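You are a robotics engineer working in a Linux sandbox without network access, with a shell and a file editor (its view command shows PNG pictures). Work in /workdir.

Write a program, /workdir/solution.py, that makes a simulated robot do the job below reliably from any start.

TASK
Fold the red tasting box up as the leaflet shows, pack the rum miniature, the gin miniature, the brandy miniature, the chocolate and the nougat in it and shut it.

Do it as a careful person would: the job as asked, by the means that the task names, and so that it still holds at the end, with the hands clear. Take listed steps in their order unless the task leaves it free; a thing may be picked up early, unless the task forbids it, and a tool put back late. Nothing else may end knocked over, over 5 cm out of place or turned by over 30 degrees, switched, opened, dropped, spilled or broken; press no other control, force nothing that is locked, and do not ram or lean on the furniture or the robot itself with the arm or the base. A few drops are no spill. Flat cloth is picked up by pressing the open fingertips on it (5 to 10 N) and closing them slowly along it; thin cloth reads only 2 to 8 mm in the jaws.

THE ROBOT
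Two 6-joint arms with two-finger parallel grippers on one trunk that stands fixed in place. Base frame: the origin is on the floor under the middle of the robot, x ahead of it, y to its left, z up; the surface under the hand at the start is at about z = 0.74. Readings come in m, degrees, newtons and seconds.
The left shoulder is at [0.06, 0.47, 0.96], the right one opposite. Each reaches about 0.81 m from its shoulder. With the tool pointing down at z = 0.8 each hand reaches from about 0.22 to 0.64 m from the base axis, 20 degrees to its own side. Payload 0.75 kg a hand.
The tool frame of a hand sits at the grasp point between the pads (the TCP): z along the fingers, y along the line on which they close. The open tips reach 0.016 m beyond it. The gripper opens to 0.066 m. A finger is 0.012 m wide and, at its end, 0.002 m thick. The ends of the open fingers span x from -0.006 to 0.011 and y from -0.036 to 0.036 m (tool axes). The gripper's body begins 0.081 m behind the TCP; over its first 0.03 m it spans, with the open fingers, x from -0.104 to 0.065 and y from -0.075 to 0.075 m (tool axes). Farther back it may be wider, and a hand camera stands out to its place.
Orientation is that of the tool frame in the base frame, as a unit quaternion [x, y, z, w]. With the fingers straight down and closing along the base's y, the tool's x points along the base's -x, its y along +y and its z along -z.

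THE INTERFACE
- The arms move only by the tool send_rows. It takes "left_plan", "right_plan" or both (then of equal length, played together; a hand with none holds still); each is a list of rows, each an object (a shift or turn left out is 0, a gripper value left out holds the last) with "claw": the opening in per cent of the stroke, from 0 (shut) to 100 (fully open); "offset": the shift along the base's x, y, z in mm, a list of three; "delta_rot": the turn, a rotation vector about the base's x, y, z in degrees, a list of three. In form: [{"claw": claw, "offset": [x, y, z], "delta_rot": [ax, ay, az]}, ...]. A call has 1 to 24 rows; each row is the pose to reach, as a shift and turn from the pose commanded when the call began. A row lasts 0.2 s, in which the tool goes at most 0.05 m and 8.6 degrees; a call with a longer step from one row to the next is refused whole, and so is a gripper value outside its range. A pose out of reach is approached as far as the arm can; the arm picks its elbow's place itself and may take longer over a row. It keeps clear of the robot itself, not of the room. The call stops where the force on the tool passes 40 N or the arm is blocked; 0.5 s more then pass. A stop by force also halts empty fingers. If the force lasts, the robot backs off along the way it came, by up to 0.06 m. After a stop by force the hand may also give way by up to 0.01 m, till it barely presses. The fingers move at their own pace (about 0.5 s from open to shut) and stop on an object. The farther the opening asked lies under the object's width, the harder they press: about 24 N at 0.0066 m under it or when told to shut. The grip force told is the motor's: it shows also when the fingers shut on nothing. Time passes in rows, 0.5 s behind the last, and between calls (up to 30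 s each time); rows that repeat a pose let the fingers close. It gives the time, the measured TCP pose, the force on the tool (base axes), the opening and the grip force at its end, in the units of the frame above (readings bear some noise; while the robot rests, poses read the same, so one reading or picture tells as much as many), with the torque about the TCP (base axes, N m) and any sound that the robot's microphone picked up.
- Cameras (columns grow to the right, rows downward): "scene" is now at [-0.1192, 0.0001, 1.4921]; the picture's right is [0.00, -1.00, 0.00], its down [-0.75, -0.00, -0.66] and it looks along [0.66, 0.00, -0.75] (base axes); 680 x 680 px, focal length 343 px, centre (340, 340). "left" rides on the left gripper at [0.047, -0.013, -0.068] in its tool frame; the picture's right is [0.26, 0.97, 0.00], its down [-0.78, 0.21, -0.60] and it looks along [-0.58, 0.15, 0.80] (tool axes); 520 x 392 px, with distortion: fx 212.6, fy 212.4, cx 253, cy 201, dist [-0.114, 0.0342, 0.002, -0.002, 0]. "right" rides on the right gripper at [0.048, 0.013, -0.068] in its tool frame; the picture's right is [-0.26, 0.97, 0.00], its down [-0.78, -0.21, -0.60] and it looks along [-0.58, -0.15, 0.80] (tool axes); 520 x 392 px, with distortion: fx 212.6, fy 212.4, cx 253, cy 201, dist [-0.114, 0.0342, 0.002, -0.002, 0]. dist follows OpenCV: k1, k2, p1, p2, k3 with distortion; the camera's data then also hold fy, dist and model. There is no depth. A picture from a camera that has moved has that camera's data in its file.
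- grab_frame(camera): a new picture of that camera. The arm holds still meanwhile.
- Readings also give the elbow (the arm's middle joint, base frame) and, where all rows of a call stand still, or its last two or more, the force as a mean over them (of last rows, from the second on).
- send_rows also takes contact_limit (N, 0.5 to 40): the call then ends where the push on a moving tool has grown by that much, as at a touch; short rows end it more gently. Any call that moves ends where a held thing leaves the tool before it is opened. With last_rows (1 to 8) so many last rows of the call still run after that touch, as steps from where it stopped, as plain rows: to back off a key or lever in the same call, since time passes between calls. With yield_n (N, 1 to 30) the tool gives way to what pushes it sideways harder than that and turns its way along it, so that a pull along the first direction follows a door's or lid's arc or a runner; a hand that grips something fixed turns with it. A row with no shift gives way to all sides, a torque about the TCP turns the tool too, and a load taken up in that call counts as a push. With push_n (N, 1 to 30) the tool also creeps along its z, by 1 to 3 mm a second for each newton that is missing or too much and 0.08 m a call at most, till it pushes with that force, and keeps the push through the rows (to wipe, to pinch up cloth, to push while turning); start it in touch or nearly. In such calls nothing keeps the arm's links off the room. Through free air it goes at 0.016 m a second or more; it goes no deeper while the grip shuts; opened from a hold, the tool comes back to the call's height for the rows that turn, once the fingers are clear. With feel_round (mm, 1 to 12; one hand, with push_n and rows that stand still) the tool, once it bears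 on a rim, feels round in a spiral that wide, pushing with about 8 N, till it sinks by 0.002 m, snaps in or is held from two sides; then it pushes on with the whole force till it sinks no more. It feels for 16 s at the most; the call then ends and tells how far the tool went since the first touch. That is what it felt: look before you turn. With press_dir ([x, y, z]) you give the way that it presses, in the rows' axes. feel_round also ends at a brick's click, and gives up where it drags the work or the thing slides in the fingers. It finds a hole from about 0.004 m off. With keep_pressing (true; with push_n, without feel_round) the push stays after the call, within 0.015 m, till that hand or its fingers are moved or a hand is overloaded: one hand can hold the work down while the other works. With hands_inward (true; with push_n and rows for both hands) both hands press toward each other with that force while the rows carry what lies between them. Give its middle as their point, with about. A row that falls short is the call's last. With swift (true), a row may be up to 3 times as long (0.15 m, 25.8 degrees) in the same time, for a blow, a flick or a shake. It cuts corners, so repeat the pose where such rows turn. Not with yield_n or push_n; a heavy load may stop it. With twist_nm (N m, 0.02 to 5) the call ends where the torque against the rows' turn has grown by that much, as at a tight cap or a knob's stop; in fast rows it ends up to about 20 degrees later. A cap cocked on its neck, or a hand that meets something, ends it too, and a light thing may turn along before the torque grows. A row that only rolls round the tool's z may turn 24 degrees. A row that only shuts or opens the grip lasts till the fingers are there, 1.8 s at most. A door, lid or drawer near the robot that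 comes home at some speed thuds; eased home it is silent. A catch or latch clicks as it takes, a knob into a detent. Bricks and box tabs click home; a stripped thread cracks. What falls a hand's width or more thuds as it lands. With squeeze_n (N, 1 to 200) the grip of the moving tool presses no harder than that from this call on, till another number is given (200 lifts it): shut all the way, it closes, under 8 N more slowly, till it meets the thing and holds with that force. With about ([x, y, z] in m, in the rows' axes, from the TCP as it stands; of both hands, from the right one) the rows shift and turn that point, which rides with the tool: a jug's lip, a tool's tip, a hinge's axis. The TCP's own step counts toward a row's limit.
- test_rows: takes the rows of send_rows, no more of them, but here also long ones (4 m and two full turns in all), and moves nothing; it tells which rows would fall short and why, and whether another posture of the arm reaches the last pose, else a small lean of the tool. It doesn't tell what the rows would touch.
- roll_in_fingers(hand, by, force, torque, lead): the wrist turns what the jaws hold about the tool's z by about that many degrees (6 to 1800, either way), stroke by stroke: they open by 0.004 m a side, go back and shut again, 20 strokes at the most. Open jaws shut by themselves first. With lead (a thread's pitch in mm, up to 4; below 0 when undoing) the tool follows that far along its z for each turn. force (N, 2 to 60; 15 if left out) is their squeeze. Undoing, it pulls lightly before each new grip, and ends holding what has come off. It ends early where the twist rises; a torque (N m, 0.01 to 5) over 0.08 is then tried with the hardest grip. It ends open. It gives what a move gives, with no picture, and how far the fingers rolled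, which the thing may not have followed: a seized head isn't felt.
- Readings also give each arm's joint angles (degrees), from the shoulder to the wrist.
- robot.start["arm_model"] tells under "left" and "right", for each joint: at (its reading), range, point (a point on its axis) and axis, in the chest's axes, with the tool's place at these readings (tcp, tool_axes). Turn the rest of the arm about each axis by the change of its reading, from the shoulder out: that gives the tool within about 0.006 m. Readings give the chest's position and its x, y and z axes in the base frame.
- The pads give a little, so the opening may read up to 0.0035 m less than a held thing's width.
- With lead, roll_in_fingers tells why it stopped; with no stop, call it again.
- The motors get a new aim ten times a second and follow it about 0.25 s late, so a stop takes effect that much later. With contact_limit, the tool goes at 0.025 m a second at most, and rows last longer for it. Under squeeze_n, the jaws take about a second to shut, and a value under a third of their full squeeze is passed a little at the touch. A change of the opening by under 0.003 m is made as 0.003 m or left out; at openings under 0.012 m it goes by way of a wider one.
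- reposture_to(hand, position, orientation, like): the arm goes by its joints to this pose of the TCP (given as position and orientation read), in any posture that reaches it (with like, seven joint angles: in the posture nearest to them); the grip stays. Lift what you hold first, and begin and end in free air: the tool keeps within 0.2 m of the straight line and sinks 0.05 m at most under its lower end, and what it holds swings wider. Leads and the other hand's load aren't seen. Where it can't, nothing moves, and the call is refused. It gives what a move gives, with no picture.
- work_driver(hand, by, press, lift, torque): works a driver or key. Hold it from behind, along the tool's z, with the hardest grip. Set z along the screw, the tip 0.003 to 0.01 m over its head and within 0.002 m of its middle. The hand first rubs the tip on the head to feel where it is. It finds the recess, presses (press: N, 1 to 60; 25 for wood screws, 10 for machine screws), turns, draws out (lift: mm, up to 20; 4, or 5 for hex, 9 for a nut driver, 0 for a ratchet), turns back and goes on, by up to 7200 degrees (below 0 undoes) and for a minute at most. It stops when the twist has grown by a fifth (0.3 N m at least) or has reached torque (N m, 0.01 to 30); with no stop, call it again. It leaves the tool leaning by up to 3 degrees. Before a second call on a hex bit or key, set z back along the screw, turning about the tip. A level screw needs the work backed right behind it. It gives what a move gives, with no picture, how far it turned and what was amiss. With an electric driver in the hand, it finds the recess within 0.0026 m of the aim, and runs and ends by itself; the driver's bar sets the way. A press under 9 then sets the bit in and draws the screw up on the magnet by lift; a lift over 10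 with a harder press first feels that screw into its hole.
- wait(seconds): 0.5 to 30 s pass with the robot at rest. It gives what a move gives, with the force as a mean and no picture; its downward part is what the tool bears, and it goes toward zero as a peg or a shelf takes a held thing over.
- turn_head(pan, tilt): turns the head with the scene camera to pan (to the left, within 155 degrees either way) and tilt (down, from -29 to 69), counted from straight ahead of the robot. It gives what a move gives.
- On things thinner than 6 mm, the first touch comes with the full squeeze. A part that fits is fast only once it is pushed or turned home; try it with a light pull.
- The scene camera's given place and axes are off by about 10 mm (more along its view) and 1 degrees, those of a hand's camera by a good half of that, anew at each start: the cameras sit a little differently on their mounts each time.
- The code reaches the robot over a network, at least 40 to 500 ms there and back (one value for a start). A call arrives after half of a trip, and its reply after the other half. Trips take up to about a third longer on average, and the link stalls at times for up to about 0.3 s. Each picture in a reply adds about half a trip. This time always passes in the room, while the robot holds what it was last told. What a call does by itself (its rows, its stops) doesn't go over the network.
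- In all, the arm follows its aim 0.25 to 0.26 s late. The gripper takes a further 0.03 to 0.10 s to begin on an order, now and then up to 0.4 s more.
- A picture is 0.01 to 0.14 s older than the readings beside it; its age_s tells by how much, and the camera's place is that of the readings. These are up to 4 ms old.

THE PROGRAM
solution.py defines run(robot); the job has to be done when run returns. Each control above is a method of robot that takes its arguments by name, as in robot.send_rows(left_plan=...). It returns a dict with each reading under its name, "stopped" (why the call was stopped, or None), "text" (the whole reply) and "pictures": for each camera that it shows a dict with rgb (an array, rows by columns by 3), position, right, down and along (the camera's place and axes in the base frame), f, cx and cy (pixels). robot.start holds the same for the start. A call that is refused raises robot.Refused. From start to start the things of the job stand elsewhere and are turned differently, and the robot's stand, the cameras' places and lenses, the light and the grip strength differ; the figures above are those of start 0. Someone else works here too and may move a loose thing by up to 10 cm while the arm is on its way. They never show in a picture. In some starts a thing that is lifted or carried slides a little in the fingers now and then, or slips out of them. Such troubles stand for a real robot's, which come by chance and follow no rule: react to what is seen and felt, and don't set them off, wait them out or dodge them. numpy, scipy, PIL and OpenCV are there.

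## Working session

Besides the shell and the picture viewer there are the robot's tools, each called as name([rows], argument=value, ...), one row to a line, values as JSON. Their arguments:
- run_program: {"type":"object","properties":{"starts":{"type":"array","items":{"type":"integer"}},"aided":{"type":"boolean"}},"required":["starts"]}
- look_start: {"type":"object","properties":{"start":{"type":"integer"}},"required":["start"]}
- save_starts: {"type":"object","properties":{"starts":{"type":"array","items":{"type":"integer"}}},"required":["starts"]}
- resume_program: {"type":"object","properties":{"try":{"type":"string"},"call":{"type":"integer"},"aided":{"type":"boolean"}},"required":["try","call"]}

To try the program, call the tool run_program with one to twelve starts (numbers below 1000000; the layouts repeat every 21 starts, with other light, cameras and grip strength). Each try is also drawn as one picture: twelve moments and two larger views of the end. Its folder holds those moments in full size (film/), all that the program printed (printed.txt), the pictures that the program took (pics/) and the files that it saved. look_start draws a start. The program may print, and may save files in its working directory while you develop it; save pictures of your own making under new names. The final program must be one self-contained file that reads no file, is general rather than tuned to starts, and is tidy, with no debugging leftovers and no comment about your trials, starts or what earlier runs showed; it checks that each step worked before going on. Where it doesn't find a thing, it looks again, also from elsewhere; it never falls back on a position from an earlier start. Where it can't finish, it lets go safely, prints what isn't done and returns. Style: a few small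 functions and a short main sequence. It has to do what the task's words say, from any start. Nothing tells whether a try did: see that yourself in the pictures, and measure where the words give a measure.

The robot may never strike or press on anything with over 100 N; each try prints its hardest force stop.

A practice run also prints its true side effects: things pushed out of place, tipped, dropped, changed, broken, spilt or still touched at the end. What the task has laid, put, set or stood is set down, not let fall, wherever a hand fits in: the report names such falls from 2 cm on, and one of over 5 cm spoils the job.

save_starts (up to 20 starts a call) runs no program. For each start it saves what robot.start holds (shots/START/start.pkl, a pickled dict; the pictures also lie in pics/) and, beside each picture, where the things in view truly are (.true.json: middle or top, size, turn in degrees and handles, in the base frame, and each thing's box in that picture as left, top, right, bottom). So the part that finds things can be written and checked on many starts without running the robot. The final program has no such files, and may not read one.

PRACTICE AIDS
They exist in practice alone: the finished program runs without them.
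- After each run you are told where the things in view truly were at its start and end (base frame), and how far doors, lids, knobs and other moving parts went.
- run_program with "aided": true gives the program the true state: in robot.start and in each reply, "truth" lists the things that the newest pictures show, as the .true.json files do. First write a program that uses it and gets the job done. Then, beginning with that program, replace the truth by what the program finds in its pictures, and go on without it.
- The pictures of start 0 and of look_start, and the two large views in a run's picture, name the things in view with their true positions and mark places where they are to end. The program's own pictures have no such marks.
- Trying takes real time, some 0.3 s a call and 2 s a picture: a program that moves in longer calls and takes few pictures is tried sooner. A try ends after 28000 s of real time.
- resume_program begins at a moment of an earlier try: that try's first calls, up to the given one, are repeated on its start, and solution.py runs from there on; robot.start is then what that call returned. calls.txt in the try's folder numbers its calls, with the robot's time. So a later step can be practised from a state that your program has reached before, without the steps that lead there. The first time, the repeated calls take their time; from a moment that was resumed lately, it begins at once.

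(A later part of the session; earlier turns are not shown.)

```bash
cd /workdir && ls && cat mk
```

```text
__pycache__
an1.py
an2.py
an3.py
an4.py
dev.py
dry.py
e1.py
e10.py
e11.py
e12.py
e13.py
e14.py
e15.py
e16.py
e17.py
e18.py
e19.py
e2.py
e20.py
e21.py
e22.py
e23.py
e24.py
e25.py
e26.py
e27.py
e28.py
e29.py
e3.py
e4.py
e5.py
e6.py
e7.py
e8.py
e9.py
err19.pkl
ffit.py
fold.py
kin.py
lay.py
lib.py
mk
pics
rig.py
runs
sheet.py
shots
solution.py
start0
steps.py
steps2.py
steps3.py
steps4.py
tfit.py
tmpl.py
v
vis.py
#!/bin/sh
cd /workdir; cat lib.py vis.py rig.py fold.py dev.py "$@" > solution.py; python3 -m py_compile solution.py
```

```bash
cd /workdir && cat lib.py rig.py
```

```text
from collections import namedtuple

import numpy as np
import cv2
from scipy.ndimage import map_coordinates
from scipy.spatial.transform import Rotation as Rot

HANDS = ("left", "right")
SHOULDER = {"left": np.array([0.06, 0.47, 0.96]), "right": np.array([0.06, -0.47, 0.96])}
LIMITS = np.array([[-175, 175], [-104, 70], [2, 178], [-175, 175], [-105, 126], [-175, 175]], float)
UP = np.array([0.0, 0.0, 1.0])


def unit(v):
    v = np.asarray(v, float)
    return v / np.linalg.norm(v)


def turn(axis, degrees):
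    return cv2.Rodrigues(unit(axis) * np.radians(degrees))[0]


def spun(vector):
    return cv2.Rodrigues(np.radians(vector))[0]


def rotvec(R):
    return np.degrees(Rot.from_matrix(R).as_rotvec())


def frame(z, y=None, x=None):
    z = unit(z)
    if y is None:
        y = np.cross(z, x)
    y = unit(np.asarray(y, float) - z * np.dot(y, z))
    return np.column_stack([np.cross(y, z), y, z])


def joints(hand, p, R, near=(0, 0, 0, 0, 60, 0)):
    """Joint angles for a tool pose, in the wrist posture nearest to near; None if the arm is too short."""
    w = p - 0.2 * R[:, 2] - SHOULDER[hand]
    upper, fore, skew = np.hypot(0.0595, 0.3), 0.3, np.arctan2(0.0595, 0.3)
    c = (w @ w - upper ** 2 - fore ** 2) / (2 * upper * fore)
    if abs(c) > 1:
        return None
    bend = np.arccos(c)
    lift = np.arctan2(np.hypot(w[0], w[1]), w[2]) - np.arctan2(fore * np.sin(bend), upper + fore * c) - skew
    pan, lift, elbow = np.degrees([np.arctan2(w[1], w[0]), lift, bend + skew])
    W = (turn(UP, pan) @ turn([0, 1, 0], lift + elbow)).T @ R
    m = -1 if hand == "left" else 1
    wrists = np.degrees([[m * np.arctan2(s * W[1, 2], s * W[0, 2]), s * np.arccos(np.clip(W[2, 2], -1, 1)),
                          m * np.arctan2(s * W[2, 1], -s * W[2, 0])] for s in (1, -1)])
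    return np.r_[m * pan, lift, elbow, min(wrists, key=lambda v: np.abs(v - near[3:]).sum())]


def links(hand, q):
    """A point on each joint's axis, the axes, and the tool's pose, for joint angles q."""
    m = -1 if hand == "left" else 1
    p, R, points, axes = SHOULDER[hand], np.eye(3), [], []
    for angle, axis, link in zip(q, ([0, 0, m], [0, 1, 0], [0, 1, 0], [0, 0, m], [0, 1, 0], [0, 0, m]),
                                 ([0, 0, 0], [0.0595, 0, 0.3], [0, 0, 0.2], [0, 0, 0.1], [0, 0, 0.1], [0, 0, 0.1])):
        points.append(p)
        axes.append(R @ axis)
        R = R @ turn(axis, angle)
        p = p + R @ link
    return np.array(points), np.array(axes), (p, R)


def joint_torques(hand, q, load):
    """What the joints must give for the tool to exert load = [force, torque about the TCP]."""
    points, axes, (p, _) = links(hand, q)
    return ((np.cross(p - points, load[:3]) + load[3:]) * axes).sum(1)


def droop(hand, q):
    """Degrees by which each joint sinks under the arm's own weight."""
    points, axes, (p, R) = links(hand, q)
    masses = ((1, 0.3 * points[1] + 0.7 * points[2], 0.8), (2, points[3], 0.85), (4, p - 0.11 * R[:, 2], 0.85))
    torque = sum((np.cross(c - points, -9.8 * m * UP) * axes).sum(1) * (np.arange(6) <= k) for k, c, m in masses)
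    return torque * [0, 0.135, 0.16, 0.6, 0.2, 0]


def margin(hand, p, R):
    q = joints(hand, p, R)
    if q is None:
        return -99.0
    return min((q - LIMITS[:, 0]).min(), (LIMITS[:, 1] - q).min(), q[2] - 25)

# ---------------------------------------------------------------- the robot
FRICTION = np.array([0.22, 0.87, 0.55, 0.25, 0.15, 0.38])
SOFTNESS = np.array([0.45, 0.25, 0.22, 0.8, 0.36, 1.5])
OPEN = 0.066
Aim = namedtuple("Aim", "place axes opening load", defaults=(None, np.zeros(6)))
NB = 3 + len(HINGES)
PART = {"box": slice(0, NB), "left": slice(NB, NB + 9), "right": slice(NB + 9, NB + 18), "scene": slice(NB + 18, NB + 24)}


def in_short_steps(start, rows):
    out, (p0, R0) = [], start
    for p, R, opening in rows:
        rv = rotvec(R @ R0.T)
        n = int(max(np.linalg.norm(p - p0) / 0.047, np.linalg.norm(rv) / 8.2)) + 1
        out += [(p0 + t * (p - p0), spun(t * rv) @ R0, opening) for t in np.arange(1, n + 1) / n]
        p0, R0 = p, R
    return out


class Rig:
    """The robot, with a running estimate of the box and of the arms' and cameras' errors."""

    def __init__(self, robot):
        self.robot, self.last = robot, dict(robot.start)
        self.x = np.zeros(NB + 24)
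        arm = [1, 1, 1.5, 2.5, 2.5, 3, 0.004, 0.004, 0.003]
        self.cov = np.diag(np.square(np.r_[0.01, 0.01, 2, [0.01] * len(HINGES), arm, arm, [0.01] * 3, [0.8] * 3]))
        self.cmd = {h: self.read(h) for h in HANDS}
        self.aim = {h: Aim(*self.read(h), self.width(h)) for h in HANDS}
        self.lead = {h: np.zeros(6) for h in HANDS}
        self.bias = {h: droop(h, self.q(h)) for h in HANDS}
        self.nominal, self.mount, self.seen_at = {}, {}, {h: self.q(h) for h in HANDS}
        for h in HANDS:
            pic, (p, R) = robot.start["pictures"][h], self.read(h)
            c, C = camera_pose(pic)
            self.nominal[h] = (c - p) @ R, R.T @ C
            self.mount[h], _ = find_mount(pic, self.nominal[h], self.width(h))

    @property
    def box(self):
        return self.x[PART["box"]]

    def take(self, reply):
        self.last.update(reply)
        return reply

    def read(self, h):
        return np.array(self.last[h + "_position"]), Rot.from_quat(self.last[h + "_orientation"]).as_matrix()

    def q(self, h):
        told = np.delete(self.last[h + "_joint angles"], 2)
        q = joints(h, *self.read(h), told)
        return told if q is None or np.abs(q - told).max() > 0.3 else q

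    def width(self, h):
        return self.last[h + "_grip_width"]

    def force(self, h):
        return np.array(self.last[h + "_wrist_force"])

    def true_pose(self, h, q, x=None):
        error = (self.x if x is None else x)[PART[h]]
        p, R = links(h, q + error[:6])[2]
        return p + error[6:], R

    def pose(self, h):
        return self.true_pose(h, self.q(h))

    def doubt(self, **sigmas):
        for name, sigma in sigmas.items():
            i = ["x", "y", "yaw"].index(name) if name in ("x", "y", "yaw") else 3 + HINGES.index(name)
            self.cov[i, i] += sigma ** 2

    def eye(self, camera, pic):
        """The true pose of the camera that took a picture, as a function of the estimate."""
        c, C = camera_pose(pic)
        if camera == "scene":
            return lambda x: nudged((c, C), x[PART["scene"]])
        R = C @ self.nominal[camera][1].T
        told = self.q(camera)
        q = joints(camera, c - R @ self.nominal[camera][0], R, told)
        q = told if q is None or np.abs(q - told).max() > 2 else q
        moved = min(1.0, np.abs(q - self.seen_at[camera]).max() / 15 + 0.1)
        self.cov[PART[camera], PART[camera]] += moved * np.diag(np.square([0.03] * 3 + [0.12] * 3 + [0.0005] * 3))
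        self.seen_at[camera] = q

        def pose(x):
            p, R = self.true_pose(camera, q, x)
            return p + R @ self.mount[camera][0], R @ self.mount[camera][1]
        return pose

    def look(self, camera):
        return self.take(self.robot.grab_frame(camera=camera))["pictures"][camera]

    def see(self, camera, reaches=(12, 7, 4, 2.5, 2), pic=None):
        pic = pic or self.look(camera)
        eye = self.eye(camera, pic)
        self.x, self.cov, ok = fit_edges(pic, lambda x: box_edges(x[PART["box"]], eye(x)), outline_measure(pic),
                                         self.x, self.cov, reaches)
        self.fitted = pic, eye(self.x), ok
        return ok.sum()

    def motor_angles(self, h, p, R, near):
        error = self.x[PART[h]]
        q = joints(h, p - error[6:], R, near + error[:6])
        if q is None:
            raise Failed(f"the {h} hand can't reach {np.round(p, 3)}")
        return q - error[:6]

    def rows(self, h, path, step, swing):
        """Commanded poses that take the true tool along a path, allowing for droop, load and joint friction."""
        last, out = self.aim[h], []
        q0 = self.motor_angles(h, last.place, last.axes, self.q(h))
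        for aim in path:
            aim = aim._replace(opening=last.opening) if aim.opening is None else aim
            rv = rotvec(aim.axes @ last.axes.T)
            n = int(max(np.linalg.norm(aim.place - last.place) / step, np.linalg.norm(rv) / swing,
                        np.linalg.norm(aim.load - last.load) / 5)) + 1
            for t in np.arange(1, n + 1) / n:
                place, opening, load = (a + t * (b - a) for a, b in (
                    (last.place, aim.place), (last.opening, aim.opening), (last.load, aim.load)))
                q = self.motor_angles(h, place, spun(t * rv) @ last.axes, q0)
                self.lead[h] = np.clip(self.lead[h] + 10 * (q - q0), -FRICTION, FRICTION)
                give = SOFTNESS * joint_torques(h, q, load) - droop(h, q)
                out.append((*links(h, q + give + self.bias[h] + self.lead[h])[2], opening))
                q0 = q
            last = aim
        self.aim[h] = last
        return in_short_steps(self.cmd[h], out)

    def move(self, step=0.03, swing=6.0, free=True, left=None, right=None, **options):
        """Plays each hand's path of aims; False if the robot cut it short."""
        before = {h: self.q(h) for h in HANDS}
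        plans = {h: self.rows(h, path, step, swing) for h, path in zip(HANDS, (left, right)) if path}
        n = max(map(len, plans.values()))
        plans = {h: rows + rows[-1:] * (n - len(rows)) for h, rows in plans.items()}
        for k in range(0, n, 24):
            reply = self.take(self.robot.send_rows(**options, **{h + "_plan": [
                dict(offset=((p - self.cmd[h][0]) * 1000).tolist(), delta_rot=rotvec(R @ self.cmd[h][1].T).tolist(),
                     claw=float(np.clip(100 * opening / OPEN, 0, 100))) for p, R, opening in rows[k:k + 24]]
                for h, rows in plans.items()}))
            if reply["stopped"] or "out of reach" in reply["text"]:
                print("STOP", reply["stopped"], [l for l in reply["text"].split("\n") if "reach" in l])
                for h, rows in plans.items():
                    self.cmd[h], self.aim[h] = self.read(h), Aim(*self.pose(h), rows[k][2])
                return False
            self.cmd.update({h: rows[k:k + 24][-1][:2] for h, rows in plans.items()})
        for h in plans if free else ():
            q = self.q(h)
            miss = self.motor_angles(h, *self.aim[h][:2], q) - q
            self.bias[h] += miss * np.where(np.abs(q - before[h]) > 0.15, [0.5, 0.7, 0.5, 0.4, 0.4, 0.4], 0.2)
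        return True

    def go(self, h, *path, **options):
        return self.move(**{h: list(path)}, **options)

    def way(self, h, aim):
        """A straight way to an aim on which the wrist turns within its range."""
        start, q = self.aim[h], self.q(h)
        q0, q1 = (self.motor_angles(h, a.place, a.axes, q) for a in (start, aim))
        return [aim._replace(place=start.place + t * (aim.place - start.place), axes=self.true_pose(h, q0 + t * (q1 - q0))[1])
                for t in (0.25, 0.5, 0.75, 1)]

    def settle(self, h, aim, within=0.0012):
        for _ in range(5):
            self.go(h, aim, step=0.006, swing=2)
            if np.linalg.norm(self.pose(h)[0] - aim.place) < within:
                break


class Failed(Exception):
    pass
```

```bash
cd /workdir && cat vis.py fold.py dev.py
```

```text
# ---------------------------------------------------------------- seeing
TABLE = 0.74
BOARD = 0.003


def mirrored(half):
    return half + [(-x, y) for x, y in half[::-1]]


def blank_panels():
    """name -> (parent, a point on the crease, direction away from it, outline), in mm on the flat blank."""
    panels = {
        "bottom": (None, (0, 0), (0, 1), mirrored([(101.5, -76.5), (101.5, 76.5)])),
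        "front": ("bottom", (0, -76.5), (0, -1), mirrored([(102.6, -124), (102.6, -76.5)])),
        "rim": ("front", (0, -124), (0, -1), mirrored([(98.5, -131), (99, -124)])),
        "inner": ("rim", (0, -131), (0, -1), mirrored(
            [(38.3, -177.1), (40.3, -180), (71.4, -180), (73.4, -177.1), (95.8, -177.1), (98.5, -131)])),
        "back": ("bottom", (0, 76.5), (0, 1), mirrored([(101, 76.5), (101, 124)])),
        "lid": ("back", (0, 124), (0, 1), mirrored([(97.3, 124), (97.3, 268.3)])),
        "flap": ("lid", (0, 268.3), (0, 1), mirrored([(92.2, 268.3), (80.3, 307.7)])),
    }
    for s, tag in ((1, "+"), (-1, "-")):
        for name, parent, crease, away, outline in (
            ("side", "bottom", (101.5, 0), (1, 0), [(101.5, -73.5), (149.3, -73.5), (149.3, 73.5), (101.5, 73.5)]),
            ("fore", "side" + tag, (126, -73.5), (0, -1),
             [(104.8, -132.9), (137.4, -132.9), (147.4, -112.6), (147.4, -73.5), (104.8, -73.5)]),
            ("hind", "side" + tag, (126, 73.5), (0, 1),
             [(104.8, 73.5), (147.4, 73.5), (147.4, 109.1), (137.4, 129.1), (104.8, 129.1)]),
            ("wing", "lid", (97.3, 200), (1, 0),
             [(97.3, 131.2), (107.6, 134.4), (118.4, 143.8), (127.7, 157.3), (136.8, 175.3), (136.8, 245.9), (97.3, 261.4)]),
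        ):
            panels[name + tag] = (parent, (s * crease[0], crease[1]), (s * away[0], away[1]),
                                  [(s * x, y) for x, y in outline[::s]])
    return panels


def rim_samples(outline, gap=4.0):
    """Points along an anticlockwise outline and the outward normal at each."""
    points, normals = [], []
    for a, b in zip(np.array(outline, float), np.roll(outline, -1, 0)):
        n = int(np.linalg.norm(b - a) / gap)
        points += [(*(a + (b - a) * (i + 0.5) / n) / 1000, 0) for i in range(n)]
        normals += [(*unit([b[1] - a[1], a[0] - b[0]]), 0)] * n
    return np.array(points), np.array(normals)


PANELS = blank_panels()
HINGES = list(PANELS)[1:]
RIMS = {name: rim_samples(panel[3]) for name, panel in PANELS.items()}


def panel_poses(box):
    """box = [x, y, yaw, hinge angles...] -> name: (origin, axes) that carry flat-blank points into the base frame."""
    poses = {"bottom": (np.array([box[0], box[1], TABLE + BOARD / 2]), turn(UP, box[2]))}
    for name, angle in zip(HINGES, box[3:]):
        parent, crease, away, _ = PANELS[name]
        o, R = poses[parent]
        pivot, fold = np.array([*crease, 0]) / 1000, turn([away[1], -away[0], 0], angle)
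        poses[name] = (o + R @ (pivot - fold @ pivot), R @ fold)
    return poses


def project(pic, q):
    """Pixels of points given in the camera's frame; NaN outside its cone."""
    z = np.where(q[:, 2] > 0.005, q[:, 2], np.nan)
    x, y = q[:, 0] / z, q[:, 1] / z
    k1, k2, p1, p2 = pic.get("dist", np.zeros(5))[:4]
    r2 = x * x + y * y
    g = np.where(r2 < 4, 1 + k1 * r2 + k2 * r2 * r2, np.nan)
    return np.column_stack([(x * g + 2 * p1 * x * y + p2 * (r2 + 2 * x * x)) * pic["f"] + pic["cx"] - 0.5,
                            (y * g + p1 * (r2 + 2 * y * y) + 2 * p2 * x * y) * pic.get("fy", pic["f"]) + pic["cy"] - 0.5])


def sample(image, pixels, fill=np.nan):
    at = np.nan_to_num(pixels, nan=-9)
    return map_coordinates(image, [at[..., 1], at[..., 0]], order=1, cval=fill, output=np.float32)


def find_edges(field, at, normal, reach, least):
    """Along each normal, the nearby place where the field falls most steeply (NaN where it doesn't)."""
    s = np.arange(-reach - 1.5, reach + 1.6, 0.5)
    profile = sample(field, at[:, None] + normal[:, None] * s[:, None])
    fall, s = np.nan_to_num(profile[:, :-4] - profile[:, 4:], nan=-999), s[2:-2]
    peak = (fall[:, 1:-1] >= fall[:, :-2]) & (fall[:, 1:-1] >= fall[:, 2:]) & (np.minimum(fall[:, :-2], fall[:, 2:]) > -999)
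    k = 1 + (peak * fall[:, 1:-1] * np.exp(-0.5 * (s[1:-1] / reach) ** 2)).argmax(1)
    rows = np.arange(len(k))
    a, b, c = (fall[rows, k + j] for j in (-1, 0, 1))
    offset = s[k] + 0.25 * (a - c) / np.minimum(a - 2 * b + c, -1e-6)
    return np.where(peak[rows, k - 1] & (b > least), offset, np.nan)


def fit_edges(pic, model, measure, mean, cov, reaches, start=None):
    """Robust update of an estimate (mean, cov) so that a model's edges lie on those of a picture.

    model(x) gives edge points and tangents in the camera's frame, measure(x, pixels, normals, reach) how far along
    its normal each edge really lies. Returns the estimate, its covariance and which points agree with it."""
    x, prior = np.array(mean if start is None else start, float), np.linalg.inv(cov)
    probes = np.diag(np.sqrt(np.diag(cov)) * 1e-3)
    for reach in reaches:
        points, tangents = model(x)
        at = project(pic, points)
        along = project(pic, points + 1e-4 * tangents) - at
        normal = along[:, ::-1] * [-1, 1] / np.linalg.norm(along, axis=1)[:, None]
        offset = measure(x, at, normal, reach)
        ok = np.isfinite(offset)
        J = np.column_stack([((project(pic, model(x + e)[0][ok]) - at[ok]) * normal[ok]).sum(1) / e.sum() for e in probes])
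        J, r, step = np.nan_to_num(J), offset[ok], np.zeros(len(x))
        for scale in reach * np.array([0.6, 0.4, 0.25, 0.25]):
            w = (1 + ((r - J @ step) / scale) ** 2) ** -2 / (2 * scale) ** 2
            info = prior + J.T @ (J * w[:, None])
            step = np.linalg.solve(info, J.T @ (w * r) + prior @ (mean - x))
        x = x + step
    ok[ok] = np.abs(r - J @ step) < 1.0
    return x, np.linalg.inv(info), ok


def nudged(pose, error):
    """A pose moved by error = [shift in m, turn in degrees about its own origin]."""
    return pose[0] + error[:3], Rot.from_rotvec(np.radians(error[3:])).as_matrix() @ pose[1]


def camera_pose(pic):
    return np.array(pic["position"]), frame(pic["along"], y=pic["down"])


def finger_edges(opening):
    """Points and tangents along the two fingers' outlines as a hand camera sees them, in the tool frame."""
    points, tangents = [], []
    for s in (1, -1):
        for a, b, n in (((15.28, 15.09, -14), (9.11, 2.37, 16), 20), ((9.11, 0, 16), (-0.57, 0, 16.05), 4),
                        ((-0.57, 0, 16.05), (-18.57, 4.95, -34), 25)):
            a, b = ((np.array(v) / 1000 + [0, opening / 2, 0]) * [1, s, 1] for v in (a, b))
            points += [a + (b - a) * (i + 0.8) / (n + 0.6) for i in range(n)]
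            tangents += [s * unit(b - a)] * n
    return np.array(points), np.array(tangents)


def find_mount(pic, nominal, opening):
    """Where a hand's camera really sits in the tool frame, from the outline of the open fingers."""
    points, tangents = finger_edges(opening)
    field = -60 * np.log(pic["rgb"].max(2).astype(np.float32) + 30)

    def model(x):
        p, R = nudged(nominal, x)
        return (points - p) @ R, tangents @ R

    x, _, ok = fit_edges(pic, model, lambda x, at, n, reach: find_edges(field, at, n, reach, 9), np.zeros(6),
                         np.diag(np.square([0.004, 0.004, 0.006, 0.3, 0.3, 0.3])), (30, 24, 16, 9, 5, 3, 2))
    return nudged(nominal, x), ok.mean()


def redness(pic):
    """How red each pixel is; NaN on and beside the robot's black parts, which hide edges."""
    rgb = pic["rgb"].astype(np.float32)
    red = rgb[..., 0] - rgb[..., 1:].mean(2)
    size = 7 if "dist" in pic else 3
    dark = cv2.morphologyEx(((rgb.max(2) < 85) & (red < 20)).astype(np.uint8), cv2.MORPH_OPEN, np.ones((size, size)))
    return np.where(cv2.dilate(dark, np.ones((size, size))) > 0, np.nan, red)


def box_edges(box, eye):
    """Points and tangents along all panels' rims, in the frame of a camera at eye = (place, axes)."""
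    points, tangents = [], []
    for name, (o, R) in panel_poses(box).items():
        at, out = RIMS[name]
        facing = np.sign((eye[0] - o) @ R[:, 2])
        points.append((o + at @ R.T + facing * BOARD / 2 * R[:, 2] - eye[0]) @ eye[1])
        tangents.append(facing * np.cross(UP, out) @ R.T @ eye[1])
    return np.vstack(points), np.vstack(tangents)


def silhouette(pic, at):
    mask = np.zeros(pic["rgb"].shape[:2], np.uint8)
    for rim in np.split(at, np.cumsum([len(r[0]) for r in RIMS.values()])[:-1]):
        rim = rim[np.isfinite(rim[:, 0])]
        if len(rim) > 2:
            cv2.fillPoly(mask, [np.round(rim * 16).astype(np.int32)], 1, shift=4)
    return cv2.morphologyEx(mask, cv2.MORPH_CLOSE, np.ones((3, 3)))


def outline_measure(pic):
    field = redness(pic)

    def measure(x, at, normal, reach):
        free = sample(silhouette(pic, at), at + 2.5 * normal, 1) < 0.5
        return np.where(free, find_edges(field, at, normal, reach, 18), np.nan)
    return measure

# ---------------------------------------------------------------- folding
TIP = np.array([0.0042, 0, 0.016])
Crease = namedtuple("Crease", "at out facing width")


def sind(a):
    return np.sin(np.radians(a))


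def cosd(a):
    return np.cos(np.radians(a))


def straddle(crease, inset, tilt, opening, rise=0.0, press=0.0, twist=0.0, shove=0.0):
    """The hand across a crease: one fingertip on the board inset from it, the body tilted inward."""
    R = frame(crease.out * sind(tilt) - UP * cosd(tilt), x=crease.facing)
    tip = crease.at - inset * crease.out + UP * (BOARD / 2 + rise + 0.0024 * sind(tilt))
    place = tip + (crease.out * cosd(tilt) + UP * sind(tilt)) * opening / 2 - R @ TIP
    force = -UP * press - crease.out * shove
    return Aim(place, R, opening, np.r_[force, np.cross(tip - place, force) + twist * np.cross(crease.out, UP)])


def span(crease, inset, tilt, angle):
    """The opening at which the outer finger of a straddling hand touches a panel raised by angle."""
    r = np.linspace(0, crease.width, 30)
    u, z = r * cosd(angle) + BOARD / 2 * sind(angle) + inset, r * sind(angle) - BOARD / 2 * (cosd(angle) + 1)
    along, up = u * cosd(tilt) + z * sind(tilt), z * cosd(tilt) - u * sind(tilt) - 0.0024 * sind(tilt)
    return max(np.where(up > -0.002, along - 0.1 * up, 0).max(), 0)


def pinch(crease, angle, reach, opening=0.0, press=0.0, twist=0.0):
    """The hand over the edge of a panel raised by angle, with the fingertips on its faces at reach from the crease."""
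    along = crease.out * cosd(angle) + UP * sind(angle)
    R = frame(-along, x=crease.facing)
    place = crease.at + reach * along - R @ TIP
    force = -UP * press
    return Aim(place, R, opening, np.r_[force, np.cross(crease.at - place, force) + twist * np.cross(crease.out, UP)])

# ---- dev helpers
import pickle
np.set_printoptions(precision=4, suppress=True, linewidth=200)
DOWN = np.diag([-1.0, 1.0, -1.0])
TN = {"left side":"side-","right side":"side+","left front ear":"fore-","right front ear":"fore+","left back ear":"hind-","right back ear":"hind+","front wall":"front","wall top":"rim","inner wall":"inner","back wall":"back","lid":"lid","lid flap":"flap","left lid wing":"wing-","right lid wing":"wing+"}
def truth(rig):
    return {TN.get(n, n): t for t in rig.last.get("truth", []) for n in [t["name"].replace("red tasting ", "").replace("box ", "")]}
def angles(rig):
    T = truth(rig)
    s = " ".join(f"{n}={t['now']:.0f}" for n, t in sorted(T.items()) if "now" in t and abs(t["now"]) > 0.5)
    if "box" in T:
        b = T["box"]; s += f" | {b['centre']} {b['yaw']:.0f} {b.get('tilt')}"
    return s
def onbox(rig, p):
    return (p - [rig.box[0], rig.box[1], TABLE]) @ turn(UP, rig.box[2])
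def say(rig, h, tag=""):
    p, R = rig.pose(h); c, C = rig.aim[h][:2]
    print(f"{tag} {h[0]} p={np.round(onbox(rig,p)*1000,1)} e={np.round((p-c)@turn(UP, rig.box[2])*1000,1)} r={np.round(rotvec(R@C.T),1)} F={rig.force(h)} w={rig.width(h)*1000:.1f} {angles(rig)}")
def radial(h, p, tilt=0.0, spin=0.0):
    d = np.array([p[0]-SHOULDER[h][0], p[1]-SHOULDER[h][1], 0.0]); d = unit(d)
    z = -UP*np.cos(np.radians(tilt)) + d*np.sin(np.radians(tilt))
    return frame(z, y=np.cross(UP, d)) @ turn(UP, spin)
LOG = []
_take = Rig.take
def _t(self, reply):
    r = _take(self, reply)
    LOG.append(({k: v for k, v in reply.items() if k != "pictures"}, dict(self.cmd)))
    for l in reply["text"].split("\n"):
        if "sound" in l or "heard" in l or "click" in l: print("SOUND", l)
    return r
Rig.take = _t
def dump():
    pickle.dump(LOG, open("log.pkl", "wb"))
def boxframe(rig):
    R = turn(UP, rig.box[2]); c = np.array([*rig.box[:2], TABLE])
    return (lambda *v: c + R @ np.array(v)), R
def lean(d, deg):
    return -UP*np.cos(np.radians(deg)) + unit(d)*np.sin(np.radians(deg))
_see = Rig.see
NS = [0]; LOUD = []
def _s(self, camera, *a, **k):
    n = _see(self, camera, *a, **k)
    pic, eye, ok = self.fitted
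    im = np.ascontiguousarray(pic["rgb"][:, :, ::-1]); u = project(pic, box_edges(self.box, eye)[0]); k = 1
    if camera == "scene":
        c = np.nanmean(u, 0).astype(int); c = np.clip(c, 135, 540); im = cv2.resize(im[c[1]-98:c[1]+98, c[0]-130:c[0]+130], None, fx=2, fy=2, interpolation=cv2.INTER_CUBIC); u = (u - c + [130.5, 98.5])*2 - 0.5
    for a, o in zip(u, ok):
        if np.isfinite(a[0]) and abs(a).max() < 2000: cv2.circle(im, tuple((a*16).astype(int).tolist()), 10, (0,255,0) if o else (255,128,0), -1, cv2.LINE_AA, 4)
    NS[0] += 1
    cv2.imwrite(f"{NS[0]:03d}_{camera[0]}.jpg", im if camera == "scene" else im[::-1, ::-1])
    if LOUD: print(f"see{NS[0]} {camera} n={n} box={self.box[:3]}", " ".join(f"{m}={a:.0f}" for m, a in zip(HINGES, self.box[3:]) if abs(a) > 1), "| true", angles(self))
    return n
Rig.see = _s
def init_truth(rig):
    b = truth(rig)["box"]; rig.x[:3] = [*b["centre"][:2], b["yaw"]]
WIDE = (30, 22, 14, 8, 4, 2.5, 2)
def save(rig, name):
    pickle.dump(({**{k: v for k, v in rig.__dict__.items() if k not in ("robot", "fitted")}, "aim": {h: tuple(a) for h, a in rig.aim.items()}}, len(LOG) + BASE[0]), open(name + ".pkl", "wb"))
    print("CHECKPOINT", name, len(LOG) + BASE[0])
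BASE = [0]
def load(robot, run, name):
    import glob
    d, BASE[0] = pickle.load(open(glob.glob(f"/workdir/runs/{run:03d}_*/{name}.pkl")[0], "rb"))
    rig = Rig.__new__(Rig); rig.__dict__.update(d); rig.robot = robot; rig.last.update(robot.start)
    rig.aim = {h: a if len(a) == 4 else (*a, rig.width(h)) for h, a in rig.aim.items()}; rig.aim = {h: Aim(*a) for h, a in rig.aim.items()}
    return rig
def about(pose, pivot, T):
    return pivot + T @ (pose[0] - pivot), T @ pose[1]
def tips(rig, h, corner=0.0042):
    p, R = rig.pose(h)
    t = np.array([onbox(rig, p + R @ [corner, s * rig.width(h) / 2, 0.016]) * 1000 for s in (1, -1)])
    return f"{np.round(t[0],1)} {np.round(t[1],1)} F {rig.force(h)} g {rig.last[h+'_grasp_force']} w {rig.width(h)*1000:.1f} {angles(rig).split('|')[0]}"
def sync(rig):
    for n, t in truth(rig).items():
        if n in HINGES: rig.x[3+HINGES.index(n)] = t["now"]
def track(rig, cams, reaches=(8, 4, 2.5, 2)):
    b = truth(rig).get("box")
    if b: rig.x[:2] = b["centre"][:2]; rig.x[2] = b["yaw"]
    for i, s in enumerate((0.0007, 0.0007, 0.5)): rig.cov[i, :] = rig.cov[:, i] = 0; rig.cov[i, i] = s * s
    sync(rig)
    for c in cams: rig.see(c, reaches)
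def side_crease(rig, s, y):
    B, RB = boxframe(rig)
    return Crease(B(s*0.1015, y, BOARD/2), s*RB[:,0], -RB[:,1], 0.0478)
def T(rig, n): return truth(rig)[n]["now"] if n in truth(rig) else rig.box[3+HINGES.index(n)]
```

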